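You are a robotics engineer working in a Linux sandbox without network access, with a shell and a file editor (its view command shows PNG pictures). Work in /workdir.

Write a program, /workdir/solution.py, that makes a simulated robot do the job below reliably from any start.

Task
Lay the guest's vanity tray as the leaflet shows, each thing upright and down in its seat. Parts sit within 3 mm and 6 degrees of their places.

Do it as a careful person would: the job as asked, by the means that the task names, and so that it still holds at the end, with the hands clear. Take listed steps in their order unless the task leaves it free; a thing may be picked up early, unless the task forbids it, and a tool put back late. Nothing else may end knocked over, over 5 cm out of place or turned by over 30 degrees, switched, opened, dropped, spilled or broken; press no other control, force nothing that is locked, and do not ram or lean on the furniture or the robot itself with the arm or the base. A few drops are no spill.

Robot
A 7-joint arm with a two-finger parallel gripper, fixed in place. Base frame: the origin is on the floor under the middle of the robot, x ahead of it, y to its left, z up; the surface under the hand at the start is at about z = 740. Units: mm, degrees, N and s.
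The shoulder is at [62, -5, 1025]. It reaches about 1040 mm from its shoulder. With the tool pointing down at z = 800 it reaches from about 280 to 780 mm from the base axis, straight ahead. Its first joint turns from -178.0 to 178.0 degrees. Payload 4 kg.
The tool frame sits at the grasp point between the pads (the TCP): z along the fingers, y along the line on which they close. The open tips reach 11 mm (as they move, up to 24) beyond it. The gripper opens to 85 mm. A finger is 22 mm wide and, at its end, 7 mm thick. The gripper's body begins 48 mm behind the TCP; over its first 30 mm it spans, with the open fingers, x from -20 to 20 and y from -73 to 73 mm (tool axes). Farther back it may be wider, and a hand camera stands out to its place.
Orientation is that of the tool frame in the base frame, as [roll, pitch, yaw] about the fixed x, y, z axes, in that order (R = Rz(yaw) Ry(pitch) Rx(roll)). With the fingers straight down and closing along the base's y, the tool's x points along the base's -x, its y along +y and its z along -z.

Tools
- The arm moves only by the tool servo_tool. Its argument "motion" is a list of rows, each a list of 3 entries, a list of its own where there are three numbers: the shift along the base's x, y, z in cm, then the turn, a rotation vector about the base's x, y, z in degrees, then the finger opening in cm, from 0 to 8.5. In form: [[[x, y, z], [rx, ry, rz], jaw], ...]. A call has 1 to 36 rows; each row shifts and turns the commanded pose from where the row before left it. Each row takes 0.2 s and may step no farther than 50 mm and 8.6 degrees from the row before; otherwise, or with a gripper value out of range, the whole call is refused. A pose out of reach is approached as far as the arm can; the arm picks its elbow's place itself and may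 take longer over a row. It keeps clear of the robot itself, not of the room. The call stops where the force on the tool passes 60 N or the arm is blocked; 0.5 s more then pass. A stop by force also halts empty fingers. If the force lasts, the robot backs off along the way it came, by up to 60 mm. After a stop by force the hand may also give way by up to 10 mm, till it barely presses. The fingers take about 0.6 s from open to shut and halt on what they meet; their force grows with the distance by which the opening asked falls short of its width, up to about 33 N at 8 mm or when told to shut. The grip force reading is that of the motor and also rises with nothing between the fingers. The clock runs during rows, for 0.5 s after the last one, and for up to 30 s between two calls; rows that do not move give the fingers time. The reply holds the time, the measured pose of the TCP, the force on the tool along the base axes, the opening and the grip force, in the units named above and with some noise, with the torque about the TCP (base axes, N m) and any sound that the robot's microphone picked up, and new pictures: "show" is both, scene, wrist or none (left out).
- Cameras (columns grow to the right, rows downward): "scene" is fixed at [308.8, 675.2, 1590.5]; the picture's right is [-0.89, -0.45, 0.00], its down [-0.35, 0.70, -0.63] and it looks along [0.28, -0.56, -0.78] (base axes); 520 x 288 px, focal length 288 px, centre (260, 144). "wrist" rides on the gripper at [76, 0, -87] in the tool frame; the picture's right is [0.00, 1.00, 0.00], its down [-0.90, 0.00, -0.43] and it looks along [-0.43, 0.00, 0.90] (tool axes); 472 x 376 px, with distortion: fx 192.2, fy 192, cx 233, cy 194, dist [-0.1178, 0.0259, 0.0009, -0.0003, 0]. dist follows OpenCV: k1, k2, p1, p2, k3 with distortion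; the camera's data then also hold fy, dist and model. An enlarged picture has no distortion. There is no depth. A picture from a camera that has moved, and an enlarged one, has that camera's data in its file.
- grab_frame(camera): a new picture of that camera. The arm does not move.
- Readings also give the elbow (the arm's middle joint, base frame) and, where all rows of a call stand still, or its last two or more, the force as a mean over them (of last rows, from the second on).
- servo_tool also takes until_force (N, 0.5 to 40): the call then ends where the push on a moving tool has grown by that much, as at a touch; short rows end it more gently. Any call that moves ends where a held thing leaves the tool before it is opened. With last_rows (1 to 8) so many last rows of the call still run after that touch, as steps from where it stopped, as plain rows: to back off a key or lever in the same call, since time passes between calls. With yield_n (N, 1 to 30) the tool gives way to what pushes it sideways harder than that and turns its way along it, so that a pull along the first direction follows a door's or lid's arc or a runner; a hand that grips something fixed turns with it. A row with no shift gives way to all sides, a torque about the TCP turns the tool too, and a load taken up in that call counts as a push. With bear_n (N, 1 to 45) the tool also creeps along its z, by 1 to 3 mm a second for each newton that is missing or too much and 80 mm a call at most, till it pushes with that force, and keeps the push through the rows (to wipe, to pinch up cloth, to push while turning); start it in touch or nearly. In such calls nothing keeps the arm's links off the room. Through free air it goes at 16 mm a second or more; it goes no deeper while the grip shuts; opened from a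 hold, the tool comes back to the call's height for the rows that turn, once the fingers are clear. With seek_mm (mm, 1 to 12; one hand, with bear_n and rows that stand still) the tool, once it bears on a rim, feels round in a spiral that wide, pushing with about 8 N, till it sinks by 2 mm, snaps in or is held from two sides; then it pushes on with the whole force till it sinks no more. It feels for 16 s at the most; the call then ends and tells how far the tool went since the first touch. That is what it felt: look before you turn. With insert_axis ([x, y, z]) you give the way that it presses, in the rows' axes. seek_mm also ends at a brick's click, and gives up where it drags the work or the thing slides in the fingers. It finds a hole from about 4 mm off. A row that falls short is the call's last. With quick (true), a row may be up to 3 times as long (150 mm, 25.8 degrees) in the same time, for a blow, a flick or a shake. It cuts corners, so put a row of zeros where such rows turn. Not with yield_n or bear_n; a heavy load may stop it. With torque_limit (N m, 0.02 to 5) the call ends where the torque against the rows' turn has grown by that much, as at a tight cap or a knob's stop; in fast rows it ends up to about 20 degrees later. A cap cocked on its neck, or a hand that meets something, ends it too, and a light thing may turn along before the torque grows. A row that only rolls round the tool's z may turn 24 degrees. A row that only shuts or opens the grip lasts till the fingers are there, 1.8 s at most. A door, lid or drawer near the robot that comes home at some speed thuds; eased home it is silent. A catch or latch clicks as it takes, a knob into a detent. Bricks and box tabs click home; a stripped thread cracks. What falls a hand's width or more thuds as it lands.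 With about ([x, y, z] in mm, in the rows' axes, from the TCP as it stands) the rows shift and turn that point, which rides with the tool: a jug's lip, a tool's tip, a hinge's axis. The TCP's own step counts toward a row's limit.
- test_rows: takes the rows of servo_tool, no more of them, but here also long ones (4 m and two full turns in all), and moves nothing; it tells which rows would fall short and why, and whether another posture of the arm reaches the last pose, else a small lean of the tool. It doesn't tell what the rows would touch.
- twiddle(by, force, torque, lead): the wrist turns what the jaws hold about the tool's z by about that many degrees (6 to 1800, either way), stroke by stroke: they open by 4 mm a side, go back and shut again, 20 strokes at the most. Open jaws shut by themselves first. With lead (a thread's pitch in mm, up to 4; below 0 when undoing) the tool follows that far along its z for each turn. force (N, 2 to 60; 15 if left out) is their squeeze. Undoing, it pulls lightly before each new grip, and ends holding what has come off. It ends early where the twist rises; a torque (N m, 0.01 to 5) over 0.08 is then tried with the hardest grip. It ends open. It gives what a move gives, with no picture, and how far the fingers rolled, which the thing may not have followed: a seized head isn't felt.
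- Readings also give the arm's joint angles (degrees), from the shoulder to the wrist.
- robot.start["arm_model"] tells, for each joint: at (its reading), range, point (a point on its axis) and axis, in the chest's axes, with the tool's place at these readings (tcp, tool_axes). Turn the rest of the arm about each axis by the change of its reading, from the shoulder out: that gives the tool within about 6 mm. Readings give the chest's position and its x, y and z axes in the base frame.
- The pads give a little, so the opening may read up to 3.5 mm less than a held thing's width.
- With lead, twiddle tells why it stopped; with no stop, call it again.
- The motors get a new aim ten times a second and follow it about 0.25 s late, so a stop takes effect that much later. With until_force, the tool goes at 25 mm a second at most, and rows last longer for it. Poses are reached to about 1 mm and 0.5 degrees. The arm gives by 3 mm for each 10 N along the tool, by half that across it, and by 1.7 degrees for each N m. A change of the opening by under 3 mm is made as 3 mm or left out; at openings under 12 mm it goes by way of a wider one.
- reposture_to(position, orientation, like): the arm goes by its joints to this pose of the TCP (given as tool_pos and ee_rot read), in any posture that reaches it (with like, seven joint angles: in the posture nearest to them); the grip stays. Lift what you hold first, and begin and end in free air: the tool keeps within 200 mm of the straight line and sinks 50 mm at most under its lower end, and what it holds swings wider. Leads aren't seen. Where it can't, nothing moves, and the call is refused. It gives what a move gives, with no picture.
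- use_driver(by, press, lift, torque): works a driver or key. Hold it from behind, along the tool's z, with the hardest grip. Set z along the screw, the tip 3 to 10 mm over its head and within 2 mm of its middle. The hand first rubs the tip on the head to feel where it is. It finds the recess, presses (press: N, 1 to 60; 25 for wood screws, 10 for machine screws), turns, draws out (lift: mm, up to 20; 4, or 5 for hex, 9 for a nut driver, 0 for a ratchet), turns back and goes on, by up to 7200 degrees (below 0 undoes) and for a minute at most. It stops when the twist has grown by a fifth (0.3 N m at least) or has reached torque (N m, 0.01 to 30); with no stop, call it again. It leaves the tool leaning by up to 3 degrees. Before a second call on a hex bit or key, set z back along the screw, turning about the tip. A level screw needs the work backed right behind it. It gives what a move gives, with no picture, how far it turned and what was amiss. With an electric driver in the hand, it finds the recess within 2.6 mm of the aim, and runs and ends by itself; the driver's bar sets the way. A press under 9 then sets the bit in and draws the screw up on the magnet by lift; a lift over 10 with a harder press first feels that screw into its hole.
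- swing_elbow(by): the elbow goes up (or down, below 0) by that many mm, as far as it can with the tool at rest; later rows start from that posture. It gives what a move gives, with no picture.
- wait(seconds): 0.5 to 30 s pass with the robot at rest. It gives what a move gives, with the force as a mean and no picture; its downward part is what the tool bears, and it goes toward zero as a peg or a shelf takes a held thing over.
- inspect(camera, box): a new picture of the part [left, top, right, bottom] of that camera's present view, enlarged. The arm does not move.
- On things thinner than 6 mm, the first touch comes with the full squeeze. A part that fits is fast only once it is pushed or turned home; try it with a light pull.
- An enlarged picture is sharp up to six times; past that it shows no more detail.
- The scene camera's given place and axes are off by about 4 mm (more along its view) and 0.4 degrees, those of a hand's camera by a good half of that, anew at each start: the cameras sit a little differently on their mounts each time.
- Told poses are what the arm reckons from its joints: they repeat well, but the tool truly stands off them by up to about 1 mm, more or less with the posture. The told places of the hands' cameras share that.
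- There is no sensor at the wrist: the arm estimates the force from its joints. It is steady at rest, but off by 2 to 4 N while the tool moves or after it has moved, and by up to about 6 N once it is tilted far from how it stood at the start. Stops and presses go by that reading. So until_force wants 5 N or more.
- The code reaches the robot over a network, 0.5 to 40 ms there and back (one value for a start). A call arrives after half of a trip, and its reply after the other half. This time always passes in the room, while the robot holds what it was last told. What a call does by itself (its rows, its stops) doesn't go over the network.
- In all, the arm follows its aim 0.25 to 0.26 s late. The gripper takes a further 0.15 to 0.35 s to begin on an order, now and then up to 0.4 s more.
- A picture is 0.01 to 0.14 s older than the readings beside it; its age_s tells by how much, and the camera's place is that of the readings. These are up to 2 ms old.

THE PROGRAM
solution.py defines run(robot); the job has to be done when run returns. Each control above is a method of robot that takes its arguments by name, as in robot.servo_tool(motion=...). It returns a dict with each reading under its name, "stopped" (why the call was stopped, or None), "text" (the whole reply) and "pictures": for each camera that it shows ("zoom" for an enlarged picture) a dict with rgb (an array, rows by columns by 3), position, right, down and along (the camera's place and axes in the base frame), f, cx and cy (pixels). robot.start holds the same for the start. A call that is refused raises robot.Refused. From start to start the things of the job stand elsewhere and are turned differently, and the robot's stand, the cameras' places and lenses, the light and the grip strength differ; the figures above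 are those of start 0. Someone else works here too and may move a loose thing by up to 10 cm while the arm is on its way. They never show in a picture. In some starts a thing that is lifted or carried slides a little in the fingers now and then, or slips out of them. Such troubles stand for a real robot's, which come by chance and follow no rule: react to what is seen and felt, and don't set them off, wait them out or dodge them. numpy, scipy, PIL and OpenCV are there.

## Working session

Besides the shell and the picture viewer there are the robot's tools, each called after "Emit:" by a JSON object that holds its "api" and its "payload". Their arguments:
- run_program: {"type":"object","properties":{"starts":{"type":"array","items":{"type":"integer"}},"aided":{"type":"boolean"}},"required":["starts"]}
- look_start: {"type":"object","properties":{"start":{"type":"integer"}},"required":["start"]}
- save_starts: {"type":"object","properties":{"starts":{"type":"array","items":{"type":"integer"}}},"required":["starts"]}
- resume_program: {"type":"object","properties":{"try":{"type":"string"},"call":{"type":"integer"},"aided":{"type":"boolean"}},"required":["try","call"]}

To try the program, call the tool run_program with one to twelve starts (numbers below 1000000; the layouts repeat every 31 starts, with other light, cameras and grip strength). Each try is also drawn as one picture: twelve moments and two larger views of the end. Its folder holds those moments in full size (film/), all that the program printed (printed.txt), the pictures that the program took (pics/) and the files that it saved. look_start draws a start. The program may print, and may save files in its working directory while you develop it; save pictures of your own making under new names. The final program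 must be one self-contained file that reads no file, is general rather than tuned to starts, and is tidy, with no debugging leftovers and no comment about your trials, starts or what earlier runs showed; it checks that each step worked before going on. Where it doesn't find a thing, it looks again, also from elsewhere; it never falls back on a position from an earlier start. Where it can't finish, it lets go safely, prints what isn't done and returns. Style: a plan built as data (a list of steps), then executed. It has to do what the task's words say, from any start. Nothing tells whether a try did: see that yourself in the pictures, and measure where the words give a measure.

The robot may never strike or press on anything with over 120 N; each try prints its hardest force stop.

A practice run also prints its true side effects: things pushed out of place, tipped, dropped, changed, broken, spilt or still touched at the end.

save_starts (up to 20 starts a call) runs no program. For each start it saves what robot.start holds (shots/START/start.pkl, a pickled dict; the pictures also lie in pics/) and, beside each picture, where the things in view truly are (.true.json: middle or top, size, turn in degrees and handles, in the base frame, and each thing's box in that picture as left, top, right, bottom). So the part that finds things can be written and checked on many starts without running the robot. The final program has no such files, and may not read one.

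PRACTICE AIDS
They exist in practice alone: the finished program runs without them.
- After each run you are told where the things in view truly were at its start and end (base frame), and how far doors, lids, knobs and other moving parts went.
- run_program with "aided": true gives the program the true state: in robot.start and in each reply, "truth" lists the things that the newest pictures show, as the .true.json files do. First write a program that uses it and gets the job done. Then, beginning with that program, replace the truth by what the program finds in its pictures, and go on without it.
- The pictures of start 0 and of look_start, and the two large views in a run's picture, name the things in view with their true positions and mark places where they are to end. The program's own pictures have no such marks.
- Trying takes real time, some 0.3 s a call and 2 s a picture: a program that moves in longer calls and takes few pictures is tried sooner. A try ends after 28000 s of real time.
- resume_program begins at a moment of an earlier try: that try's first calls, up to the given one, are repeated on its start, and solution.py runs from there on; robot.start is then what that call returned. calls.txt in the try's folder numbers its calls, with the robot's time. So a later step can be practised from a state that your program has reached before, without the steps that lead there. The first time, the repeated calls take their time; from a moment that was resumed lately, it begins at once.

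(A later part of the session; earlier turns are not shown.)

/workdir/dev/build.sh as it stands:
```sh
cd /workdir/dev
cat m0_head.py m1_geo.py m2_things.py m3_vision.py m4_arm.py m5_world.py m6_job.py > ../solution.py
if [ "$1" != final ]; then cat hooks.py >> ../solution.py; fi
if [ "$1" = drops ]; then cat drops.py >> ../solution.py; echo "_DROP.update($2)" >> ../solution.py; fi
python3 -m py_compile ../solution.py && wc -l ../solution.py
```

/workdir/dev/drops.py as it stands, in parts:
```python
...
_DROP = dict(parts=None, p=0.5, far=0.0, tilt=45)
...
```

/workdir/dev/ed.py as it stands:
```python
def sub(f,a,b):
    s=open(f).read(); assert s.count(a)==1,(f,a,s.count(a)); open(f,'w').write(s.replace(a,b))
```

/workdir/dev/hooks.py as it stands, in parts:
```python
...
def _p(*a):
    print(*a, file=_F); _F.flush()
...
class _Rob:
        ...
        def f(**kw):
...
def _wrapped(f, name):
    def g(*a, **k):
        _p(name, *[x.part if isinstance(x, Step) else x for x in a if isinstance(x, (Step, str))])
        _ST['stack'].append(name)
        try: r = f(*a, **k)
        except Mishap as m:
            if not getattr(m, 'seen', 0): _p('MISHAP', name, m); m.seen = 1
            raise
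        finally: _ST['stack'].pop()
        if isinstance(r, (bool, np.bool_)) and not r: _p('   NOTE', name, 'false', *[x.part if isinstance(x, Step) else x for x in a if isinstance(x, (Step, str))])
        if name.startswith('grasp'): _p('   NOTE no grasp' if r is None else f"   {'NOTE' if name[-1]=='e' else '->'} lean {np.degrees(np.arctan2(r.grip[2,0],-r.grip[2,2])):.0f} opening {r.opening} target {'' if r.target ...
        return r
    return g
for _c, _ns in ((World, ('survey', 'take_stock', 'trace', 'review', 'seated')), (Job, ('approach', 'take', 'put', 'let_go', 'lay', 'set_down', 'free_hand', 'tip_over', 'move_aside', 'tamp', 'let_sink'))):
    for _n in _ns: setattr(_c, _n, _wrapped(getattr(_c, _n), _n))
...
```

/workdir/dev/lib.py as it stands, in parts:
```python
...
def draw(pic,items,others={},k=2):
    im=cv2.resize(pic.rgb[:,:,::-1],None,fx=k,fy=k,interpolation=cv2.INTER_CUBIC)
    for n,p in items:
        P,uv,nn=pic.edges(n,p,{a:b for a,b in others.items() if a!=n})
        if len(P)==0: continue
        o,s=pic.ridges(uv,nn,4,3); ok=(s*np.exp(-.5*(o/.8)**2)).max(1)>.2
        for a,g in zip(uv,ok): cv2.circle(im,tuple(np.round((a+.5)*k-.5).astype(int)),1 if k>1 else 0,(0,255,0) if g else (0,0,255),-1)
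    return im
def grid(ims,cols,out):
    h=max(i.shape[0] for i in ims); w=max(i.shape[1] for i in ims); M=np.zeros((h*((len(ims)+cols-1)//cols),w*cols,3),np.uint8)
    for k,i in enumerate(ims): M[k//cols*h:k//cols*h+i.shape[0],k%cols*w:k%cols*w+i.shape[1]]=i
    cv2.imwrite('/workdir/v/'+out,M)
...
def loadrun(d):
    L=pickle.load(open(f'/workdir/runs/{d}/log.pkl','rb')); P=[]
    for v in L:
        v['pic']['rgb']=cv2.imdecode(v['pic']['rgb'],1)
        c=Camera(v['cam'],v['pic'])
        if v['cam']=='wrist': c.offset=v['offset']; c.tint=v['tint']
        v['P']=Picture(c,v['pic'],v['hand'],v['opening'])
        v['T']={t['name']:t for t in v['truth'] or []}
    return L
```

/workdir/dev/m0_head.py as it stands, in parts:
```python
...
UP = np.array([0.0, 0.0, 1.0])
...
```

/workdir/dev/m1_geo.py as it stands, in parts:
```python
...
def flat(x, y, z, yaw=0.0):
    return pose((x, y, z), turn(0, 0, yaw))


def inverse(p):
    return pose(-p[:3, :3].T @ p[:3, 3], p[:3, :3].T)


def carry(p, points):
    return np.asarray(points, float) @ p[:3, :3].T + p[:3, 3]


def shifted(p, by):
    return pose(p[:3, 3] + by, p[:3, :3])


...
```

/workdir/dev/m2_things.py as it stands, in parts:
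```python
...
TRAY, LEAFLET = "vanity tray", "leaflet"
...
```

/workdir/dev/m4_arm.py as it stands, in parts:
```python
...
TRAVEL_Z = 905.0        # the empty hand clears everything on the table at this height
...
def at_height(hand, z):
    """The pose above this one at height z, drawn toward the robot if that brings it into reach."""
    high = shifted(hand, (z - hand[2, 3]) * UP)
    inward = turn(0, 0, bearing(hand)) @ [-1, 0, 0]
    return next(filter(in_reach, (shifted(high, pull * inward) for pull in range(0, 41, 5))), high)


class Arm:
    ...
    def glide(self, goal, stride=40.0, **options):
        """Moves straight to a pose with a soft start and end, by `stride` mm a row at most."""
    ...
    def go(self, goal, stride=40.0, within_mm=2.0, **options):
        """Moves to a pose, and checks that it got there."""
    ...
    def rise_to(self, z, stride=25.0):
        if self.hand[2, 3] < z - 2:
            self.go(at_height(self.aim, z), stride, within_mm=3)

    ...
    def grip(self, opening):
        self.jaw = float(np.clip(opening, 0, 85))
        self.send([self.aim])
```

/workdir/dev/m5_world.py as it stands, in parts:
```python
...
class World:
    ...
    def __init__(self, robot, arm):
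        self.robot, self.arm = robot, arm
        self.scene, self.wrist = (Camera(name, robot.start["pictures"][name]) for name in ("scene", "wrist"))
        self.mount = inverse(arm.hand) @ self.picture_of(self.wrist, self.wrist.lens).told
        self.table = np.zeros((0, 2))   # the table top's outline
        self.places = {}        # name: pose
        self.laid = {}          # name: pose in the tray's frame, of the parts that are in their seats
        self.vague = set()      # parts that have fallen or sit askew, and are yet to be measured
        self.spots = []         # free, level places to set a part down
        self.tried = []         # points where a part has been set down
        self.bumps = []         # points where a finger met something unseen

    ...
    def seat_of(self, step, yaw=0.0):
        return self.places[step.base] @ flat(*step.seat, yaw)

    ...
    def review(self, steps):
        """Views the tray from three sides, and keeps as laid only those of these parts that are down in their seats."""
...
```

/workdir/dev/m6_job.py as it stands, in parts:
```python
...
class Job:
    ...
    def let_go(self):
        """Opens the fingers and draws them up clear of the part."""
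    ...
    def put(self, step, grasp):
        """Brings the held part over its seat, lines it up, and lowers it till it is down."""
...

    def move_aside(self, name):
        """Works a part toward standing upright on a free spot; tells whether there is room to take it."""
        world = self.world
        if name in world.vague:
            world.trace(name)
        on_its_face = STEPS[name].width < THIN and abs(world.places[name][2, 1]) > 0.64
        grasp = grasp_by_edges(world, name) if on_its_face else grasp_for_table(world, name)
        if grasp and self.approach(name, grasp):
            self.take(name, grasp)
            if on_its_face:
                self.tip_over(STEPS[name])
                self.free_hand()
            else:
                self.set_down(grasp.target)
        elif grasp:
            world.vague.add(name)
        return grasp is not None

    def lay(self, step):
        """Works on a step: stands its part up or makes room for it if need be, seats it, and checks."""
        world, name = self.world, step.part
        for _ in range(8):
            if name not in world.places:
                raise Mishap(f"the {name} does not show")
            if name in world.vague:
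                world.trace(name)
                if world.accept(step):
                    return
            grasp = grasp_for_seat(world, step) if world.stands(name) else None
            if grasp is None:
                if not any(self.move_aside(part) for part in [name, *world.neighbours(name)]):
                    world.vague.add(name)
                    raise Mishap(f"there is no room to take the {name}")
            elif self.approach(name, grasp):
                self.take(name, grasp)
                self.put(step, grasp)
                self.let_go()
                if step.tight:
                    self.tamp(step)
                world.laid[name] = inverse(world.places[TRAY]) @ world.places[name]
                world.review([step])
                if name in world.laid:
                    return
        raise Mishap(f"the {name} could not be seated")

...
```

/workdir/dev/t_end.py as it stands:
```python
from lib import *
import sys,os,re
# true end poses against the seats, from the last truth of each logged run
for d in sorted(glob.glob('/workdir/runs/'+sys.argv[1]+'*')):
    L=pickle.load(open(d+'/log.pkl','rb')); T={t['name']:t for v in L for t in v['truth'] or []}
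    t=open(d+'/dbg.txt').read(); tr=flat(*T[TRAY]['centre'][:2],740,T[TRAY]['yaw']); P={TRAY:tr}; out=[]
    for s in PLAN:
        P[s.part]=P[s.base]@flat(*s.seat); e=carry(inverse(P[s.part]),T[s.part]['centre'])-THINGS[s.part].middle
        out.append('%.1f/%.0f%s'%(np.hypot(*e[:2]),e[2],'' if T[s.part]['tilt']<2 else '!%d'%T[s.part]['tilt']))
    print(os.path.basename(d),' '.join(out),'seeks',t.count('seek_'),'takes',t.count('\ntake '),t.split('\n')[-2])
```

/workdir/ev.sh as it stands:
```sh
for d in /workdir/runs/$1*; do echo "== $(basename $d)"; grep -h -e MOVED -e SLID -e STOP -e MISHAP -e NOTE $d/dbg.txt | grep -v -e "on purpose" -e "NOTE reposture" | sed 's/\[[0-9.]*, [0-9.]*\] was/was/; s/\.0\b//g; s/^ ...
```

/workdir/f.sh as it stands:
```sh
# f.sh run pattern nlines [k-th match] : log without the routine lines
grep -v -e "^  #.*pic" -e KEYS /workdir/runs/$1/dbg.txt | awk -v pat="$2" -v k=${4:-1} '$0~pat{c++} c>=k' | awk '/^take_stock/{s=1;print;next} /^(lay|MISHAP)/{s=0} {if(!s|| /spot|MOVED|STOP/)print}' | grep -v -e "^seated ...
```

Emit:
{"api": "run_program", "payload": {"starts": [42,43,46,47], "aided": true}}

```text
start 42: the program ran to its end; ended at 416 s after 239 calls; force stops 0; side effects: none; picture: runs/022_start42/film.png
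truly, at the start (base frame, mm): vanity tray middle [662.0, 14.0, 751.0], turned -94.0 degrees; divider strip middle [679.0, 263.0, 762.0], turned -154.0 degrees; soap rest middle [586.0, 318.0, 756.0], turned -64.0 degrees; guest soap middle [693.0, 371.0, 760.0], turned -64.0 degrees; lotion miniature middle [626.0, -179.0, 785.0], turned -88.0 degrees; cotton jar middle [715.0, -269.0, 780.0], turned -88.0 degrees; jar stopper middle [625.0, -273.0, 759.0], turned -88.0 degrees; pumice stone middle [553.0, -219.0, 758.0], turned -88.0 degrees; rinsing cup middle [711.0, -175.0, 786.0], turned -88.0 degrees; soap parts tray middle [655.0, 313.0, 748.0], turned -64.0 degrees
truly, at the end (base frame, mm): vanity tray middle [663.0, 14.0, 751.0], turned -94.0 degrees; divider strip middle [656.0, 15.0, 764.0], turned -94.0 degrees; soap rest middle [717.0, 61.0, 758.0], turned -94.0 degrees; guest soap middle [716.0, 61.0, 766.0], turned -94.0 degrees; lotion miniature middle [714.0, 8.0, 787.0], turned -77.0 degrees; cotton jar middle [711.0, -48.0, 782.0], turned -2.0 degrees; jar stopper middle [711.0, -48.0, 825.0], turned -18.0 degrees; pumice stone middle [604.0, -24.0, 760.0], turned 86.0 degrees; rinsing cup middle [611.0, 68.0, 788.0], turned -61.0 degrees; jar parts tray middle [638.0, -225.0, 746.0], turned -88.0 degrees; soap parts tray middle [655.0, 313.0, 748.0], turned -64.0 degrees
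Trouble: the tray is gone from its place.
The tray is laid.

start 43: the program ran to its end; ended at 473 s after 271 calls; force stops 0; side effects: none; picture: runs/022_start43/film.png
truly, at the start (base frame, mm): vanity tray middle [543.0, 135.0, 751.0], turned -88.0 degrees; divider strip middle [498.0, 335.0, 762.0], turned -169.0 degrees; soap rest middle [422.0, 411.0, 756.0], turned -79.0 degrees; guest soap middle [540.0, 435.0, 760.0], turned -79.0 degrees; lotion miniature middle [541.0, -86.0, 785.0], turned -86.0 degrees; cotton jar middle [633.0, -174.0, 780.0], turned -86.0 degrees; jar stopper middle [543.0, -180.0, 759.0], turned -86.0 degrees; pumice stone middle [469.0, -128.0, 758.0], turned -86.0 degrees; rinsing cup middle [626.0, -80.0, 786.0], turned -86.0 degrees; jar parts tray middle [555.0, -132.0, 746.0], turned -86.0 degrees
truly, at the end (base frame, mm): vanity tray middle [544.0, 135.0, 751.0], turned -88.0 degrees; divider strip middle [536.0, 136.0, 764.0], turned -88.0 degrees; soap rest middle [594.0, 186.0, 758.0], turned -88.0 degrees; guest soap middle [593.0, 185.0, 766.0], turned -88.0 degrees; lotion miniature middle [595.0, 134.0, 787.0], turned -66.0 degrees; cotton jar middle [597.0, 78.0, 782.0], turned -9.0 degrees; jar stopper middle [597.0, 78.0, 825.0], turned -68.0 degrees; pumice stone middle [489.0, 92.0, 760.0], turned 92.0 degrees; rinsing cup middle [487.0, 184.0, 788.0], turned -56.0 degrees; jar parts tray middle [555.0, -132.0, 746.0], turned -86.0 degrees; soap parts tray middle [488.0, 388.0, 748.0], turned -79.0 degrees; vanity tray leaflet middle [885.0, 191.0, 873.0], turned -73.0 degrees
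Trouble: the tray is gone from its place.
Trouble: the lotion miniature does not show in the fingers.
The tray is laid.

start 46: the program ran to its end; ended at 414 s after 241 calls; force stops 0; side effects: none; picture: runs/022_start46/film.png
truly, at the start (base frame, mm): vanity tray middle [695.0, 97.0, 751.0], turned -74.0 degrees; divider strip middle [645.0, 340.0, 762.0], turned 161.0 degrees; soap rest middle [618.0, 444.0, 756.0], turned -109.0 degrees; guest soap middle [731.0, 405.0, 760.0], turned -109.0 degrees; lotion miniature middle [690.0, -137.0, 785.0], turned -81.0 degrees; cotton jar middle [789.0, -216.0, 780.0], turned -81.0 degrees; jar stopper middle [700.0, -231.0, 759.0], turned -81.0 degrees; pumice stone middle [622.0, -185.0, 758.0], turned -81.0 degrees; rinsing cup middle [774.0, -124.0, 786.0], turned -81.0 degrees; jar parts tray middle [707.0, -182.0, 746.0], turned -81.0 degrees
truly, at the end (base frame, mm): vanity tray middle [694.0, 97.0, 751.0], turned -74.0 degrees; divider strip middle [687.0, 94.0, 764.0], turned 106.0 degrees; soap rest middle [730.0, 159.0, 758.0], turned -74.0 degrees; guest soap middle [727.0, 160.0, 766.0], turned -74.0 degrees; lotion miniature middle [745.0, 108.0, 787.0], turned -50.0 degrees; cotton jar middle [760.0, 55.0, 782.0], turned -80.0 degrees; jar stopper middle [760.0, 55.0, 826.0], turned -66.0 degrees; pumice stone middle [652.0, 41.0, 760.0], turned -74.0 degrees; rinsing cup middle [627.0, 130.0, 788.0], turned -50.0 degrees; soap parts tray middle [663.0, 391.0, 748.0], turned -109.0 degrees
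Trouble: the tray is gone from its place.
The tray is laid.

start 47: the program ran to its end; ended at 422 s after 241 calls; force stops 0; side effects: none; picture: runs/022_start47/film.png
truly, at the start (base frame, mm): vanity tray middle [636.0, 104.0, 751.0], turned -90.0 degrees; divider strip middle [587.0, 319.0, 762.0], turned 158.0 degrees; soap rest middle [565.0, 425.0, 756.0], turned -112.0 degrees; guest soap middle [676.0, 380.0, 760.0], turned -112.0 degrees; lotion miniature middle [674.0, -170.0, 785.0], turned -94.0 degrees; cotton jar middle [752.0, -269.0, 780.0], turned -94.0 degrees; jar stopper middle [663.0, -264.0, 759.0], turned -94.0 degrees; pumice stone middle [596.0, -202.0, 758.0], turned -94.0 degrees; rinsing cup middle [758.0, -176.0, 786.0], turned -94.0 degrees; soap parts tray middle [608.0, 370.0, 748.0], turned -112.0 degrees
truly, at the end (base frame, mm): vanity tray middle [638.0, 104.0, 751.0], turned -90.0 degrees; divider strip middle [631.0, 104.0, 764.0], turned -90.0 degrees; soap rest middle [689.0, 154.0, 758.0], turned -89.0 degrees; guest soap middle [691.0, 154.0, 766.0], turned -89.0 degrees; lotion miniature middle [690.0, 101.0, 787.0], turned -78.0 degrees; cotton jar middle [690.0, 45.0, 782.0], turned -3.0 degrees; jar stopper middle [691.0, 45.0, 825.0], turned -58.0 degrees; pumice stone middle [582.0, 62.0, 760.0], turned 90.0 degrees; rinsing cup middle [583.0, 153.0, 788.0], turned -64.0 degrees; jar parts tray middle [681.0, -218.0, 746.0], turned -94.0 degrees; soap parts tray middle [608.0, 370.0, 748.0], turned -112.0 degrees
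Trouble: the tray is gone from its place.
The tray is laid.
```

```bash
cd /workdir; bash ev.sh 022 12; cd dev; python3 t_end.py 022; cd ..; bash f.sh 022_start46 "^take guest" 42 1 150
```

```text
== 022_start42
MOVED jar stopper [692, -253, 759] yaw -89 tilt 0 was [625, -273, 759]
NOTE approach false jar stopper
MOVED jar stopper [710, -48, 828] yaw -18 tilt 6 was [712, -49, 829]
NOTE tray belief moved pumice stone 43
MISHAP put the tray is gone from its place
== 022_start43
NOTE tray belief moved lotion miniature 36
SLID lotion miniature [-2.3, 0.9, 1.5] tilt 1 was 1
MISHAP put the tray is gone from its place
MISHAP put the lotion miniature does not show in the fingers
MOVED lotion miniature [485, 400, 785] yaw -22 tilt 3 was [487, 405, 786]
== 022_start46
NOTE tray belief moved divider strip 57
SLID divider strip [-0.7, -0.5, 3.6] tilt 0 was 0
MISHAP put the tray is gone from its place
SLID divider strip [0.2, 0.5, 8.2] tilt 0 was 0
MOVED jar stopper [758, 54, 826] yaw -66 tilt 3 was [760, 55, 826]
== 022_start47
NOTE tray belief moved jar stopper 73
MISHAP put the tray is gone from its place
NOTE seated false pumice stone
022_start42 0.5/0 0.8/0 1.5/0 0.6/0 1.3/0 1.3/0 0.2/0 0.4/-0 seeks 0 takes 9 END cpu 43.5
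022_start43 1.6/0 1.1/0 1.8/0 0.2/0 0.2/0 0.2/0 1.1/0 1.2/-0 seeks 0 takes 10 END cpu 49.9
022_start46 1.1/0 0.8/0 2.4/0 1.2/0 1.0/0 1.0/1!2 0.3/0 0.7/-0 seeks 0 takes 9 END cpu 41.0
022_start47 0.0/0 0.0/0 2.0/0 1.0/0 1.0/0 2.0/0 0.0/0 1.4/-0 seeks 0 takes 9 END cpu 48.7
take guest soap
  #100 t=192 1 [725.0, 406.5, 783.6] [-180.0, -25.0, -19.1] F [0.1, -0.8, 0.5] op 42.0 J41,72,7,33,16,61,-65  
put guest soap
  #101 t=195 6 [723.8, 407.3, 831.0] [-180.0, -25.0, -19.1] F [0.5, 0.7, 0.1] op 42.0 J41,69,7,31,15,66,-63  
      TRUTH guest soap [731.0, 405.0, 807.0] yaw -109.0 tilt 0 [791.0, 823.0] was [732.0, 405.0, 760.0]
  #102 t=198 11 [724.0, 158.1, 831.1] [-179.8, -25.1, 15.9] F [-0.7, 2.2, -0.6] op 42.0 J3,48,-16,81,23,27,-14  
      TRUTH guest soap [731.0, 160.0, 807.0] yaw -74.0 tilt 0 [791.0, 824.0] was [731.0, 405.0, 807.0]
      fit guest soap (1.2, 0.6, 0.6, 0, 0, 0.3) q=0.79/0.61 [730.0, 161.0, 792.4] yaw 106.1 tilt 0.1 by [1.4, 1.5, 0.8]
      fit guest soap (3, 0.6, 6, 0, 0, 0.3) q=0.91/0.63 [730.3, 161.4, 793.2] yaw 105.8 tilt 0.3 by [1.7, 1.8, 1.7]
      fit guest soap (5, 1, 7, 1, 10, 1) q=0.90/0.68 [731.3, 161.6, 793.6] yaw 106.5 tilt 4.6 by [2.8, 2.1, 2.1]
  #104 t=200 6 until=10 [720.8, 156.2, 813.1] [-179.8, -25.1, 15.9] F [-0.5, 1.0, 0.7] op 42.0 J3,49,-15,83,23,24,-14  
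      TRUTH guest soap [728.0, 158.0, 789.0] yaw -74.0 tilt 0 [773.0, 805.0] was [731.0, 160.0, 807.0]
      fit guest soap (1.2, 0.6, 0.6, 0, 0, 0.3) q=0.98/0.86 [727.5, 157.7, 774.9] yaw 106.2 tilt 0.1 by [2.1, 0.1, 1.4]
      fit guest soap (3, 0.6, 6, 0, 0, 0.3) q=0.96/0.86 [727.5, 157.7, 775.0] yaw 106.2 tilt 0.1 by [2.1, 0.1, 1.5]
      fit guest soap (5, 1, 7, 1, 10, 1) q=0.97/0.90 [730.0, 159.4, 780.0] yaw 106.1 tilt 2.9 by [4.7, 1.8, 6.5]
  #106 t=201 1 until=10 [720.5, 157.9, 812.9] [-179.8, -25.1, 15.9] F [-0.9, 1.4, -0.4] op 42.0 J4,49,-15,83,23,24,-14  
      TRUTH guest soap [728.0, 160.0, 789.0] yaw -74.0 tilt 0 [773.0, 805.0] was [728.0, 158.0, 789.0]
      fit guest soap (1.2, 0.6, 0.6, 0, 0, 0.3) q=0.94/0.65 [727.3, 158.7, 774.8] yaw 106.3 tilt 0.1 by [2.3, -0.6, 1.5]
      fit guest soap (3, 0.6, 6, 0, 0, 0.3) q=0.89/0.78 [728.8, 158.9, 777.8] yaw 106.4 tilt 0.1 by [3.7, -0.4, 4.4]
      fit guest soap (5, 1, 7, 1, 10, 1) q=0.91/0.75 [728.3, 158.3, 779.8] yaw 107.6 tilt 6.3 by [3.3, -1.1, 6.5]
  #108 t=202 3 until=10 [719.0, 158.2, 809.2] [-179.8, -25.1, 15.9] F [0.1, 0.7, 0.7] op 42.0 J4,49,-14,83,23,23,-15  
      TRUTH guest soap [726.0, 160.0, 785.0] yaw -74.0 tilt 0 [769.0, 801.0] was [728.0, 160.0, 789.0]
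      fit guest soap (1.2, 0.6, 0.6, 0, 0, 0.3) q=0.98/0.86 [726.4, 159.6, 772.0] yaw 106.1 tilt 0.2 by [2.9, 0.0, 2.4]
      fit guest soap (3, 0.6, 6, 0, 0, 0.3) q=0.98/0.88 [726.5, 159.6, 772.1] yaw 106.1 tilt 0.2 by [2.9, 0.0, 2.5]
      fit guest soap (5, 1, 7, 1, 10, 1) q=0.96/0.82 [728.8, 159.3, 774.2] yaw 106.4 tilt 7.4 by [5.2, -0.3, 4.6]
  #110 t=204 8 until=8 [719.6, 157.9, 794.8] [-179.8, -25.1, 15.9] F [-0.8, 0.1, 1.6] op 42.0 J4,51,-14,83,23,22,-15  
      TRUTH guest soap [727.0, 160.0, 771.0] yaw -74.0 tilt 0 [755.0, 787.0] was [726.0, 160.0, 785.0]
let_sink
  #111 t=206 1 [719.6, 157.9, 795.0] [-179.8, -25.1, 15.9] F [-0.8, 0.2, 2.4] op 48.1 J4,51,-14,83,23,22,-15  
      TRUTH guest soap [727.0, 160.0, 766.0] yaw -74.0 tilt 0 [750.0, 782.0] was [727.0, 160.0, 771.0]
  #112 t=207 1 [719.6, 157.8, 794.9] [-179.8, -25.1, 15.9] F [-0.5, -0.1, 2.2] op 42.0 J4,51,-14,83,23,22,-15  
let_go
  #113 t=208 1 [719.6, 157.8, 794.9] [-179.8, -25.1, 15.9] F [-0.6, 0.1, 2.2] op 52.4 J4,51,-14,83,23,22,-15  
  #114 t=210 4 [719.7, 158.3, 820.3] [-179.8, -25.1, 15.9] F [0.7, -1.3, 1.0] op 52.4 J4,49,-15,83,23,25,-14  
review
  #115 t=211 6 [719.8, 157.4, 905.2] [-179.7, -25.0, 15.9] F [-1.3, 1.4, 1.0] op 85.1 J1,42,-20,78,21,36,-12  
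  #116 t=215 16 [691.8, 135.5, 904.3] [-179.9, 0.0, 89.1] F [2.5, -0.7, 0.0] op 85.1 J0,57,-36,46,30,82,63  
  #118 t=218 13 [729.0, 103.9, 904.6] [-179.8, 0.2, 9.0] F [0.6, 1.1, 0.0] op 85.1 J3,61,-23,33,19,87,-6  
  #120 t=221 13 [703.6, 60.9, 905.5] [-179.8, 0.1, -71.3] F [0.8, 0.1, 1.5] op 85.1 J1,53,-10,47,8,78,-80  
      fit guest soap (1.4, 1.4, 0, 0, 0, 1) q=0.92/0.77 [725.8, 160.1, 750.0] yaw -74.4 tilt 0.0 by [-2.4, 0.9, 0.0]
      fit guest soap (3, 3, 4, 4, 4, 2) q=0.94/0.80 [725.6, 160.6, 750.2] yaw -74.5 tilt 2.2 by [-2.6, 1.4, -2.8]
lay lotion miniature
```

```bash
cd /workdir; grep -A40 -m1 "^take guest" runs/022_start46/dbg.txt | grep pic | head -7 | tr '\n' ' '; cd dev; python3 - <<'E'
from lib import *
L=loadrun('022_start46')
idx=[i for i,v in enumerate(L) if v['part']=='guest soap' and 'put' in v['stack']]
print(idx)
ims=[]
for i in idx[1:4]:
    v=L[i]; f=[f for f in v['fits'] if f[0]=='guest soap'][0]
    ims.append(draw(v['P'],[('guest soap',f[1])],v['places'],k=1))
grid(ims,3,'a.png')
E
```

```text
  #103 pic 35   #105 pic 36   #107 pic 37   #109 pic 38 [35, 36, 37, 38]
```

View /workdir/v/a.png

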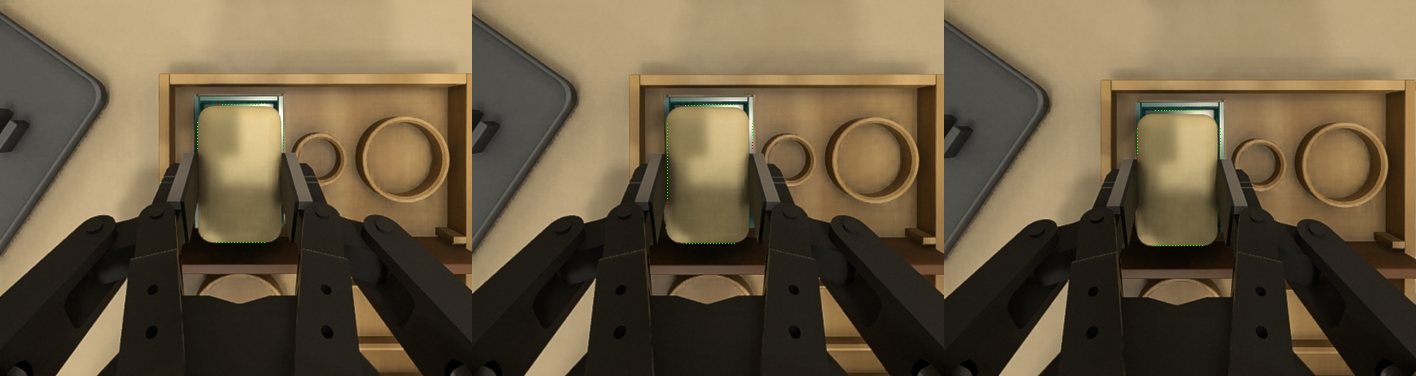

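```bash
cd /workdir/dev; cat > t_soap.py <<'E'
from lib import *
import sys,os
rows=[]
for d in sorted(sum([glob.glob('/workdir/runs/'+a+'*') for a in sys.argv[1:]],[])):
    L=pickle.load(open(d+'/log.pkl','rb')); T={t['name']:t for v in L for t in v['truth'] or []}
    v=L[-1]; f=[f for f in v['fits'] if f[0]=='guest soap' and f[4][2]==0]
    if not f or 'guest soap' not in T: continue
    m=carry(inverse(f[0][3]),f[0][1][:3,3])[:2]
    tr=flat(*T[TRAY]['centre'][:2],740,T[TRAY]['yaw']); rest=T['soap rest']['centre']
    e=(np.subtract(T['guest soap']['centre'],rest)@f[0][3][:3,:3])[:2]
    rows.append((*m,*e)); 
R=np.array(rows); print(len(R)); np.set_printoptions(precision=1,suppress=True,linewidth=200)
print('measured',np.sort(np.hypot(*R[:,:2].T))); print('truth   ',np.sort(np.hypot(*R[:,2:].T)))
print('diff mean',(R[:,:2]-R[:,2:]).mean(0),'sd',(R[:,:2]-R[:,2:]).std(0).round(2).tolist(), 'truth sd',R[:,2:].std(0).round(2).tolist())
E
python3 t_soap.py 016 019 020 021 022
```

```text
25
measured [0.1 0.2 0.3 0.3 0.3 0.4 0.4 0.4 0.5 0.5 0.5 0.5 0.6 0.6 0.6 0.6 0.7 0.8 0.8 1.  1.1 1.1 1.2 2.  2.6]
truth    [0.  0.  0.  0.  0.  0.  0.  1.  1.  1.  1.  1.  1.  1.  1.  1.  1.  1.4 1.4 1.4 1.4 2.  2.  2.2 3.2]
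diff mean [-0.2  0.1] sd [0.41, 0.48] truth sd [0.76, 1.01]
```

```bash
cd /workdir/dev; python3 - <<'E'
from ed import sub
sub('m6_job.py','''    def move_aside(self, name):''','''    def centre(self, step, released):
        """Pinches a part that sits off the middle of a roomy seat, and slides it there; tells whether it had to."""
        arm, seat = self.arm, self.world.seat_of(step)
        off = (self.world.places.get(step.part, seat) - seat)[:3, 3]
        if step.play < 2 or abs(off[2]) > 1 or not 1.4 < np.linalg.norm(off) < 5:
            return False
        arm.jaw = step.width + 10
        arm.go(at_height(released, TRAVEL_Z))
        arm.go(shifted(released, 20 * UP), 20)
        arm.glide(released, 5, until_force=8)
        arm.grip(step.width - 3)
        arm.glide(shifted(arm.aim, -off), until_force=8)
        arm.grip(step.width + 10)
        arm.rise_to(released[2, 3] + 25, 12)
        arm.jaw = 85.0
        return True

    def move_aside(self, name):''')
sub('m6_job.py','''                self.put(step, grasp)
                self.let_go()
''','''                self.put(step, grasp)
                released = self.arm.aim
                self.let_go()
''')
sub('m6_job.py','''                world.review([step])
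                if name in world.laid:''','''                world.review([step])
                if self.centre(step, released):
                    world.review([step])
                if name in world.laid:''')
sub('hooks.py',"'tamp', 'let_sink')","'tamp', 'let_sink', 'centre')")
sub('hooks.py',"if isinstance(r, (bool, np.bool_)) and not r: _p(","if name == 'centre':\n            if r: _p('   NOTE centred')\n        elif isinstance(r, (bool, np.bool_)) and not r: _p(")
E
cat >> drops.py <<'E'

_aim1 = Job.aim
def _aim(self, step, taken):
    g = _aim1(self, step, taken)
    if _DROP.get('soapoff') and step.part == 'guest soap':
        a = self.world.seat_of(step)[0, 3] // 3 if 'sa' not in _ST else _ST['sa']; _ST['sa'] = a
        g = shifted(g, _DROP['soapoff'] * np.array([np.cos(a), np.sin(a), 0]))
    return g
Job.aim = _aim
E
bash build.sh drops "p=0,soapoff=2.2"; cd ..; bash f.sh 022_start43 "^take lotion" 16 2 150;  bash f.sh 022_start46 "^tamp" 14 1 150
```

```text
1737 ../solution.py
take lotion miniature
  #120 t=213 1 [505.3, -368.0, 800.9] [179.9, 0.1, -45.0] F [-0.8, -0.8, 2.2] op 25.6 J-48,51,-16,75,15,55,-16  
put lotion miniature
  #121 t=215 6 [505.3, -367.7, 849.6] [179.9, 0.0, -45.0] F [-0.9, 0.0, 0.4] op 25.6 J-48,47,-17,72,14,61,-15  
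      TRUTH lotion miniature [506.0, -369.0, 816.0] yaw -111.0 tilt 6 [773.0, 858.0] was [506.0, -368.0, 781.0]
  #122 t=220 21 [594.5, 133.2, 848.4] [-179.8, -0.2, 1.5] F [-1.4, 0.6, 0.8] op 25.6 J-1,46,-27,79,23,59,-29  
      TRUTH lotion miniature [596.0, 133.0, 815.0] yaw -64.0 tilt 6 [772.0, 857.0] was [506.0, -369.0, 816.0]
      TRUTH jar stopper [545.0, -176.0, 759.0] yaw -85.0 tilt 0 [744.0, 774.0] was [543.0, -180.0, 759.0]
      fit lotion miniature (1.2, 0.6, 0.6, 0, 0, 0.3) q=0.33/0.19 [596.6, 133.7, 787.1] yaw 46.5 tilt 0.4 by [1.9, 0.3, -0.4]
      fit lotion miniature (3, 0.6, 6, 0, 0, 0.3) q=0.38/0.23 [594.2, 133.0, 783.8] yaw 46.5 tilt 0.4 by [-0.4, -0.4, -3.7]
      fit lotion miniature (5, 1, 7, 1, 10, 1) q=0.51/0.29 [593.5, 133.1, 795.8] yaw 47.2 tilt 12.8 by [-1.2, -0.3, 8.3]
MISHAP put the lotion miniature does not show in the fingers
free_hand
  #124 t=221 4 [594.2, 133.3, 905.3] [-179.8, -0.2, 1.5] F [-1.4, -0.4, 0.2] op 25.6 J-2,42,-30,75,21,66,-28  
      TRUTH lotion miniature [595.0, 133.0, 872.0] yaw -64.0 tilt 6 [829.0, 914.0] was [596.0, 133.0, 815.0]
set_down
tamp jar stopper
  #181 t=317 1 [758.2, 54.4, 881.6] [179.8, -5.0, 1.3] F [0.0, 0.0, 0.3] op 0.0 J0,60,-18,38,17,77,-9  
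  #182 t=318 3 [756.6, 55.0, 873.8] [179.7, -5.0, 1.3] F [-0.2, -0.1, 1.2] op 0.0 J0,60,-18,40,17,75,-10  
  #183 t=321 13 until=25 [758.6, 55.5, 863.6] [180.0, -5.7, 1.3] F [-3.6, 1.0, 19.3] op 0.0 J-1,61,-18,41,17,73,-10  
      TRUTH jar stopper [760.0, 55.0, 826.0] yaw -66.0 tilt 2 [810.0, 842.0] was [758.0, 55.0, 828.0]
  #184 t=322 1 [756.2, 55.3, 864.2] [180.0, -5.0, 1.3] F [0.2, 0.9, 2.6] op 0.0 J-1,61,-18,41,17,74,-10  
      MOVED jar stopper [758.0, 54.0, 826.0] yaw -66.0 tilt 3 [809.0, 843.0] was [760.0, 55.0, 826.0]
  #185 t=323 3 [756.2, 54.7, 878.2] [180.0, -4.9, 1.3] F [1.2, -0.5, 0.8] op 0.0 J0,60,-18,39,16,76,-9  
      TRUTH jar stopper [760.0, 55.0, 826.0] yaw -66.0 tilt 2 [810.0, 842.0] was [758.0, 54.0, 826.0]
review
  #186 t=324 3 [755.7, 54.8, 905.7] [-179.9, -4.9, 1.3] F [0.2, 0.7, 1.3] op 84.7 J0,59,-18,36,16,80,-9  
  #187 t=327 13 [704.9, 60.4, 904.3] [-179.7, 0.0, -71.4] F [0.8, 1.4, -0.1] op 84.7 J2,53,-6,47,5,78,-79  
  #189 t=330 13 [730.4, 103.5, 904.7] [179.8, 0.2, 8.6] F [0.6, -1.2, 1.4] op 84.7 J4,61,-18,32,16,87,-5  
  #191 t=333 13 [693.6, 135.4, 904.8] [-179.9, -0.2, 88.7] F [-0.4, 0.5, 0.8] op 84.7 J0,57,-33,46,27,82,64  
```

Emit:
{"api": "run_program", "payload": {"starts": [46,48,49,50], "aided": true}}

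```text
start 46: the program ran to its end; ended at 403 s after 244 calls; force stops 0; side effects: none; picture: runs/023_start46/film.png
truly, at the start (base frame, mm): vanity tray middle [695.0, 97.0, 751.0], turned -74.0 degrees; divider strip middle [645.0, 340.0, 762.0], turned 161.0 degrees; soap rest middle [618.0, 444.0, 756.0], turned -109.0 degrees; guest soap middle [731.0, 405.0, 760.0], turned -109.0 degrees; lotion miniature middle [690.0, -137.0, 785.0], turned -81.0 degrees; cotton jar middle [789.0, -216.0, 780.0], turned -81.0 degrees; jar stopper middle [700.0, -231.0, 759.0], turned -81.0 degrees; pumice stone middle [622.0, -185.0, 758.0], turned -81.0 degrees; rinsing cup middle [774.0, -124.0, 786.0], turned -81.0 degrees; jar parts tray middle [707.0, -182.0, 746.0], turned -81.0 degrees
truly, at the end (base frame, mm): vanity tray middle [696.0, 97.0, 751.0], turned -74.0 degrees; divider strip middle [689.0, 95.0, 764.0], turned 106.0 degrees; soap rest middle [731.0, 160.0, 758.0], turned -74.0 degrees; guest soap middle [730.0, 159.0, 766.0], turned -74.0 degrees; lotion miniature middle [747.0, 108.0, 787.0], turned -50.0 degrees; cotton jar middle [762.0, 55.0, 782.0], turned -80.0 degrees; jar stopper middle [762.0, 55.0, 826.0], turned -65.0 degrees; pumice stone middle [655.0, 41.0, 760.0], turned -74.0 degrees; rinsing cup middle [629.0, 130.0, 788.0], turned -50.0 degrees; soap parts tray middle [663.0, 392.0, 748.0], turned -109.0 degrees
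Trouble: the part slipped out of the fingers.
The tray is laid.

start 48: the program ran to its end; ended at 364 s after 221 calls; force stops 0; side effects: none; picture: runs/023_start48/film.png
truly, at the start (base frame, mm): vanity tray middle [635.0, 120.0, 751.0], turned -90.0 degrees; divider strip middle [581.0, 294.0, 762.0], turned 178.0 degrees; soap rest middle [523.0, 386.0, 756.0], turned -92.0 degrees; guest soap middle [643.0, 383.0, 760.0], turned -92.0 degrees; lotion miniature middle [638.0, -104.0, 785.0], turned -70.0 degrees; cotton jar middle [749.0, -165.0, 780.0], turned -70.0 degrees; jar stopper middle [665.0, -195.0, 759.0], turned -70.0 degrees; pumice stone middle [580.0, -164.0, 758.0], turned -70.0 degrees; rinsing cup middle [718.0, -76.0, 786.0], turned -70.0 degrees; soap parts tray middle [582.0, 349.0, 748.0], turned -92.0 degrees
truly, at the end (base frame, mm): vanity tray middle [637.0, 120.0, 751.0], turned -90.0 degrees; divider strip middle [630.0, 121.0, 764.0], turned -90.0 degrees; soap rest middle [687.0, 170.0, 758.0], turned -90.0 degrees; guest soap middle [687.0, 169.0, 766.0], turned -90.0 degrees; lotion miniature middle [689.0, 117.0, 787.0], turned -55.0 degrees; cotton jar middle [688.0, 61.0, 782.0], turned -10.0 degrees; jar stopper middle [688.0, 61.0, 825.0], turned -55.0 degrees; pumice stone middle [581.0, 79.0, 760.0], turned 90.0 degrees; rinsing cup middle [581.0, 170.0, 788.0], turned -56.0 degrees; jar parts tray middle [663.0, -145.0, 746.0], turned -70.0 degrees; soap parts tray middle [582.0, 349.0, 748.0], turned -92.0 degrees
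The tray is laid.

start 49: the program ran to its end; ended at 349 s after 209 calls; force stops 0; side effects: none; picture: runs/023_start49/film.png
truly, at the start (base frame, mm): vanity tray middle [649.0, 85.0, 751.0], turned -81.0 degrees; divider strip middle [629.0, 317.0, 762.0], turned -166.0 degrees; soap rest middle [549.0, 389.0, 756.0], turned -76.0 degrees; guest soap middle [665.0, 419.0, 760.0], turned -76.0 degrees; lotion miniature middle [649.0, -129.0, 785.0], turned -84.0 degrees; cotton jar middle [744.0, -213.0, 780.0], turned -84.0 degrees; jar stopper middle [655.0, -223.0, 759.0], turned -84.0 degrees; pumice stone middle [579.0, -174.0, 758.0], turned -84.0 degrees; rinsing cup middle [734.0, -119.0, 786.0], turned -84.0 degrees; jar parts tray middle [665.0, -174.0, 746.0], turned -84.0 degrees
truly, at the end (base frame, mm): vanity tray middle [650.0, 85.0, 751.0], turned -81.0 degrees; divider strip middle [643.0, 83.0, 764.0], turned 99.0 degrees; soap rest middle [692.0, 142.0, 758.0], turned -81.0 degrees; guest soap middle [692.0, 142.0, 766.0], turned -81.0 degrees; lotion miniature middle [701.0, 90.0, 787.0], turned -60.0 degrees; cotton jar middle [710.0, 35.0, 782.0], turned 1.0 degrees; jar stopper middle [710.0, 34.0, 825.0], turned -60.0 degrees; pumice stone middle [601.0, 35.0, 760.0], turned -81.0 degrees; rinsing cup middle [586.0, 126.0, 788.0], turned -60.0 degrees; jar parts tray middle [665.0, -174.0, 746.0], turned -84.0 degrees; soap parts tray middle [615.0, 370.0, 748.0], turned -76.0 degrees
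The tray is laid.

start 50: the program ran to its end; ended at 424 s after 249 calls; force stops 0; side effects: none; picture: runs/023_start50/film.png
truly, at the start (base frame, mm): vanity tray middle [647.0, 139.0, 751.0], turned -97.0 degrees; divider strip middle [651.0, 357.0, 762.0], turned -171.0 degrees; soap rest middle [579.0, 437.0, 756.0], turned -81.0 degrees; guest soap middle [697.0, 454.0, 760.0], turned -81.0 degrees; lotion miniature middle [644.0, -125.0, 785.0], turned -104.0 degrees; cotton jar middle [703.0, -238.0, 780.0], turned -104.0 degrees; jar stopper middle [615.0, -215.0, 759.0], turned -104.0 degrees; pumice stone middle [562.0, -143.0, 758.0], turned -104.0 degrees; rinsing cup middle [726.0, -146.0, 786.0], turned -104.0 degrees; soap parts tray middle [643.0, 411.0, 748.0], turned -81.0 degrees
truly, at the end (base frame, mm): vanity tray middle [649.0, 139.0, 751.0], turned -97.0 degrees; divider strip middle [641.0, 138.0, 764.0], turned -97.0 degrees; soap rest middle [705.0, 181.0, 758.0], turned -97.0 degrees; guest soap middle [705.0, 182.0, 766.0], turned -97.0 degrees; lotion miniature middle [700.0, 129.0, 787.0], turned -97.0 degrees; cotton jar middle [692.0, 74.0, 782.0], turned -7.0 degrees; jar stopper middle [693.0, 74.0, 825.0], turned -81.0 degrees; pumice stone middle [587.0, 104.0, 760.0], turned 83.0 degrees; rinsing cup middle [600.0, 196.0, 788.0], turned -63.0 degrees; soap parts tray middle [643.0, 411.0, 748.0], turned -81.0 degrees
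Trouble: the part slipped out of the fingers.
The tray is laid.
```

```bash
cd /workdir; bash ev.sh 023 12; cd dev; python3 t_end.py 023; python3 t_soap.py 023; cd ..; for d in runs/02[0-3]*; do echo -n "$(basename $d | sed 's/start//') "; awk '/^take jar stopper/{s=1} /^tamp/{t=1; printf "%s -> ", last} s&&/(TRUTH|MOVED) jar stopper/{match($0,/tilt [0-9]+ \[[0-9.]+, [0-9.]+/); last=substr($0,RSTART+5,RLENGTH-5); gsub(/\.0/,"",last)} t&&/until=25/{match($0,/F \[[^]]*\]/); f=substr($0,RSTART,RLENGTH); if($0~/stopped/)f=f"S"} /^lay pumice/{print last, f; exit}' $d/dbg.txt; done
```

```text
== 023_start46
STOP stopped in row 4: the held thing left the tool
MISHAP put the part slipped out of the fingers
NOTE seated false divider strip
SLID divider strip [-0.5, 0.3, 2.3] tilt 0 was 0
NOTE centred
== 023_start48
MOVED soap rest [528, 334, 756] yaw -91 tilt 0 was [523, 386, 756]
NOTE approach false soap rest
NOTE seated false guest soap
NOTE centred
== 023_start49
NOTE centred
== 023_start50
NOTE centred
STOP stopped in row 6: the held thing left the tool
MISHAP put the part slipped out of the fingers
NOTE seated false cotton jar
NOTE approach false pumice stone
023_start46 0.3/0 0.9/0 1.2/0 1.2/0 1.0/0 1.0/1 1.3/0 0.7/-0 seeks 0 takes 9 END cpu 40.6
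023_start48 1.0/0 1.0/0 1.4/0 1.0/0 0.0/0 0.0/0 1.0/0 0.0/-0 seeks 0 takes 8 END cpu 36.2
023_start49 0.9/0 0.7/0 0.7/0 0.2/0 0.5/0 0.8/0 0.4/0 0.9/-0 seeks 0 takes 8 END cpu 34.1
023_start50 2.1/0 1.6/0 0.8/0 1.1/0 0.5/0 0.6/0 1.3/0 0.7/-0 seeks 0 takes 9 END cpu 45.1
4
measured [0.3 0.4 0.5 0.7]
truth    [0.  1.  1.  1.4]
diff mean [-0.2  0.1] sd [0.44, 0.5] truth sd [0.76, 0.52]
020_31 0 [810, 840 -> 0 [810, 840 F [-4.7, -0.3, 20.7]
020_32 0 [811, 841 -> 1 [810, 840 F [-4.8, -1.5, 23.7]
020_33 0 [810, 840 -> 0 [810, 840 F [-1.7, 0.1, 3.0]S
020_34 2 [810, 843 -> 0 [810, 840 F [-4.7, -0.6, 20.3]
020_35 0 [810, 840 -> 0 [810, 840 F [-2.6, 0.4, 2.6]S
020_36 0 [810, 840 -> 0 [810, 840 F [-4.9, -1.3, 23.2]
020_37 1 [810, 841 -> 1 [810, 841 F [0.2, 0.1, 1.2]S
020_38 1 [812, 842 -> 0 [810, 840 F [-4.3, 0.4, 21.9]
020_39 0 [810, 840 -> 0 [810, 840 F [-0.7, 0.2, 2.8]S
020_40 0 [810, 840 -> 0 [810, 840 F [-5.4, -0.9, 24.1]
021_41 1 [810, 841 -> 1 [810, 841 F [-4.2, -0.2, 24.8]
021_42 0 [810, 840 -> 0 [810, 840 F [-6.6, 0.8, 24.1]
021_43 021_44 1 [813, 844 -> 0 [810, 840 F [-5.6, -0.5, 16.5]
021_45 1 [810, 841 -> 1 [810, 841 F [-5.9, -1.0, 25.4]
022_42 6 [810, 846 -> 0 [810, 840 F [-1.0, 0.1, 20.1]
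022_43 0 [810, 840 -> 0 [810, 840 F [-2.3, -1.2, 3.1]S
022_46 6 [810, 845 -> 2 [810, 842 F [-3.6, 1.0, 19.3]
022_47 0 [811, 842 -> 0 [810, 840 F [-6.1, -0.9, 22.9]
023_46 1 [812, 842 -> 1 [812, 842 F [-4.7, 1.7, 20.5]
023_48 0 [811, 841 -> 1 [810, 841 F [-5.3, -1.2, 23.1]
023_49 0 [810, 840 -> 0 [810, 840 F [-5.9, -1.0, 22.7]
023_50 0 [810, 840 -> 0 [810, 840 F [-4.3, -0.7, 21.6]
```

```bash
cd /workdir; bash f.sh 023_start46 "^put jar stopper" 40 1 150 | grep -v "(5, 1, 7\|(1.2, 0.6"; grep "fit jar stopper" runs/023_start46/dbg.txt | tail -2;  bash f.sh 020_start38 "^put jar stopper" 30 1 150 | grep -v " fit" | tail -14
```

```text
put jar stopper
  #174 t=290 9 [698.0, -230.2, 889.8] [-179.9, -4.9, -15.0] F [-0.7, 1.1, 1.6] op 16.0 J-27,56,-22,46,19,74,-3  
      TRUTH jar stopper [700.0, -231.0, 864.0] yaw -81.0 tilt 0 [849.0, 879.0] was [700.0, -230.0, 759.0]
  #175 t=294 13 [759.8, 55.2, 889.0] [-179.8, -5.1, 1.0] F [0.0, 1.1, 0.8] op 16.0 J-1,61,-23,37,20,78,-11  
      TRUTH jar stopper [762.0, 55.0, 863.0] yaw -65.0 tilt 0 [848.0, 878.0] was [700.0, -231.0, 864.0]
      fit jar stopper (3, 0.6, 6, 0, 0, 0.3) q=0.81/0.56 [761.5, 55.1, 848.4] yaw 16.0 tilt 0.3 by [0.4, -0.2, 0.4]
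  #177 t=296 8 until=10 [759.3, 55.2, 864.0] [179.8, -5.0, 1.0] F [-0.2, 0.6, 0.8] op 16.0 J-1,62,-22,39,21,75,-11  
      TRUTH jar stopper [761.0, 55.0, 838.0] yaw -65.0 tilt 0 [823.0, 853.0] was [762.0, 55.0, 863.0]
      fit jar stopper (3, 0.6, 6, 0, 0, 0.3) q=0.84/0.55 [760.8, 55.0, 823.2] yaw 16.0 tilt 0.2 by [0.3, -0.0, 0.2]
  #179 t=299 10 until=8 [759.6, 55.3, 855.2] [179.8, -5.2, 1.0] F [-0.4, 2.3, 0.9] op 16.0 J-1,62,-22,41,21,74,-12 stopped in row 9: 
      TRUTH jar stopper [762.0, 55.0, 829.0] yaw -65.0 tilt 0 [814.0, 844.0] was [761.0, 55.0, 838.0]
      fit jar stopper (3, 0.6, 6, 0, 0, 0.3) q=0.84/0.55 [761.8, 55.4, 815.1] yaw 16.0 tilt 0.4 by [0.9, 0.2, 0.8]
  #181 t=302 8 until=15 [759.4, 54.5, 852.9] [-179.9, -5.5, 0.9] F [0.6, -0.2, 2.7] op 16.0 J-2,62,-22,42,20,72,-12 stopped in row 8: 
      TRUTH jar stopper [762.0, 55.0, 827.0] yaw -65.0 tilt 1 [812.0, 842.0] was [762.0, 55.0, 829.0]
let_go
  #182 t=302 1 [758.7, 55.7, 853.0] [179.9, -4.8, 1.0] F [0.1, 1.4, 0.3] op 26.4 J-1,62,-21,40,20,74,-11  
  #183 t=304 4 [759.2, 55.0, 881.1] [179.9, -4.9, 1.0] F [-0.3, 0.6, -0.4] op 26.4 J-1,61,-21,37,20,78,-11  
tamp jar stopper
  #184 t=305 1 [759.2, 55.0, 881.0] [179.9, -4.9, 1.0] F [-0.3, 0.7, -0.1] op 0.0 J-1,61,-21,37,20,78,-11  
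  #185 t=306 3 [758.7, 55.3, 873.6] [179.8, -4.8, 1.0] F [-1.0, -0.5, 0.8] op 0.0 J-1,61,-21,38,20,76,-11  
  #186 t=309 13 until=25 [760.2, 55.6, 863.7] [179.9, -5.6, 0.9] F [-4.7, 1.7, 20.5] op 0.0 J-1,61,-21,40,20,74,-11  
  #187 t=310 1 [758.9, 55.1, 863.9] [179.9, -5.0, 1.0] F [-0.4, 1.0, 2.9] op 0.0 J-1,62,-21,40,20,75,-11  
  #188 t=311 3 [757.8, 55.2, 877.5] [179.9, -4.9, 1.0] F [0.7, 1.5, 0.0] op 0.0 J-1,61,-21,38,19,77,-11  
review
  #189 t=312 3 [758.3, 55.9, 904.5] [179.9, -5.0, 1.0] F [-0.2, 0.8, 0.0] op 85.1 J-1,60,-21,35,19,80,-10  
  #190 t=315 13 [707.9, 61.1, 905.3] [-179.9, -0.2, -71.1] F [1.4, 1.7, -1.9] op 85.1 J1,54,-10,46,8,79,-80  
  #192 t=318 13 [733.0, 104.5, 904.8] [179.9, -0.1, 8.9] F [0.4, 0.7, 0.2] op 85.1 J3,62,-21,31,19,87,-6  
  #194 t=322 13 [695.8, 135.8, 905.3] [179.8, 0.0, 88.7] F [-0.5, 1.2, 0.3] op 85.1 J0,58,-35,45,30,82,63  
      fit jar stopper (0.4, 0.4, 0, 0, 0, 0) q=0.92/0.61 [761.3, 54.8, 810.0] yaw -73.9 tilt 0.0 by [0.3, -0.1, 0.0]
      fit jar stopper (3, 3, 4, 4, 4, 0) q=0.93/0.66 [761.4, 54.8, 810.7] yaw -73.9 tilt 0.5 by [0.4, -0.1, -2.3]
centre jar stopper
lay pumice stone
grasp_for_seat pumice stone
   -> lean 0 opening 60 target [653.1, 41.2, 746.0] yaw 106.1 tilt 0.0
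      fit jar stopper (0.4, 0.4, 0, 0, 0, 0) q=0.91/0.61 [761.3, 55.0, 810.0] yaw -73.9 tilt 0.0 by [0.3, -0.1, 0.0]
      fit jar stopper (3, 3, 4, 4, 4, 0) q=0.93/0.67 [761.4, 55.0, 810.7] yaw -73.9 tilt 0.6 by [0.4, -0.2, -2.3]
  #129 t=222 10 until=8 [635.4, 128.9, 855.8] [179.8, -0.1, 13.0] F [-1.8, 1.0, 2.0] op 16.1 J19,47,13,70,-10,63,7 stopped in row 8: 
      TRUTH jar stopper [634.0, 129.0, 831.0] yaw -58.0 tilt 0 [816.0, 846.0] was [634.0, 129.0, 838.0]
  #131 t=224 9 until=15 [635.6, 129.7, 852.1] [179.8, -0.3, 13.1] F [-0.4, 2.0, 3.1] op 16.1 J19,47,13,70,-10,62,7 stopped in row 9: 
      TRUTH jar stopper [635.0, 130.0, 827.0] yaw -58.0 tilt 1 [812.0, 842.0] was [634.0, 129.0, 831.0]
let_go
  #132 t=225 1 [634.4, 128.5, 852.2] [179.8, -0.3, 13.1] F [0.5, 2.1, 0.5] op 26.4 J19,47,13,71,-10,62,7  
  #133 t=227 4 [635.2, 128.7, 880.0] [179.8, -0.3, 13.0] F [-0.5, 0.4, 0.0] op 26.4 J19,45,13,68,-10,66,7  
tamp jar stopper
  #134 t=228 1 [635.1, 128.7, 879.9] [179.9, 0.2, 13.0] F [-0.5, 0.6, 0.9] op 0.0 J19,46,13,68,-10,66,7  
  #135 t=229 3 [634.2, 129.5, 872.8] [179.9, 0.2, 13.1] F [0.1, 0.6, 2.1] op 0.0 J19,46,13,68,-10,65,7  
  #136 t=232 13 until=25 [635.5, 129.7, 863.4] [-180.0, -0.5, 13.1] F [-4.3, 0.4, 21.9] op 0.0 J18,46,12,70,-10,63,7  
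      TRUTH jar stopper [635.0, 129.0, 825.0] yaw -58.0 tilt 0 [810.0, 840.0] was [634.0, 129.0, 827.0]
  #137 t=233 1 [634.4, 129.8, 863.8] [179.9, 0.0, 13.0] F [0.9, 0.4, 0.4] op 0.0 J19,46,12,69,-10,64,7  
  #138 t=234 3 [634.3, 129.4, 878.6] [179.9, 0.0, 13.0] F [-1.0, -1.5, -0.5] op 0.0 J19,46,12,68,-9,66,7  
```

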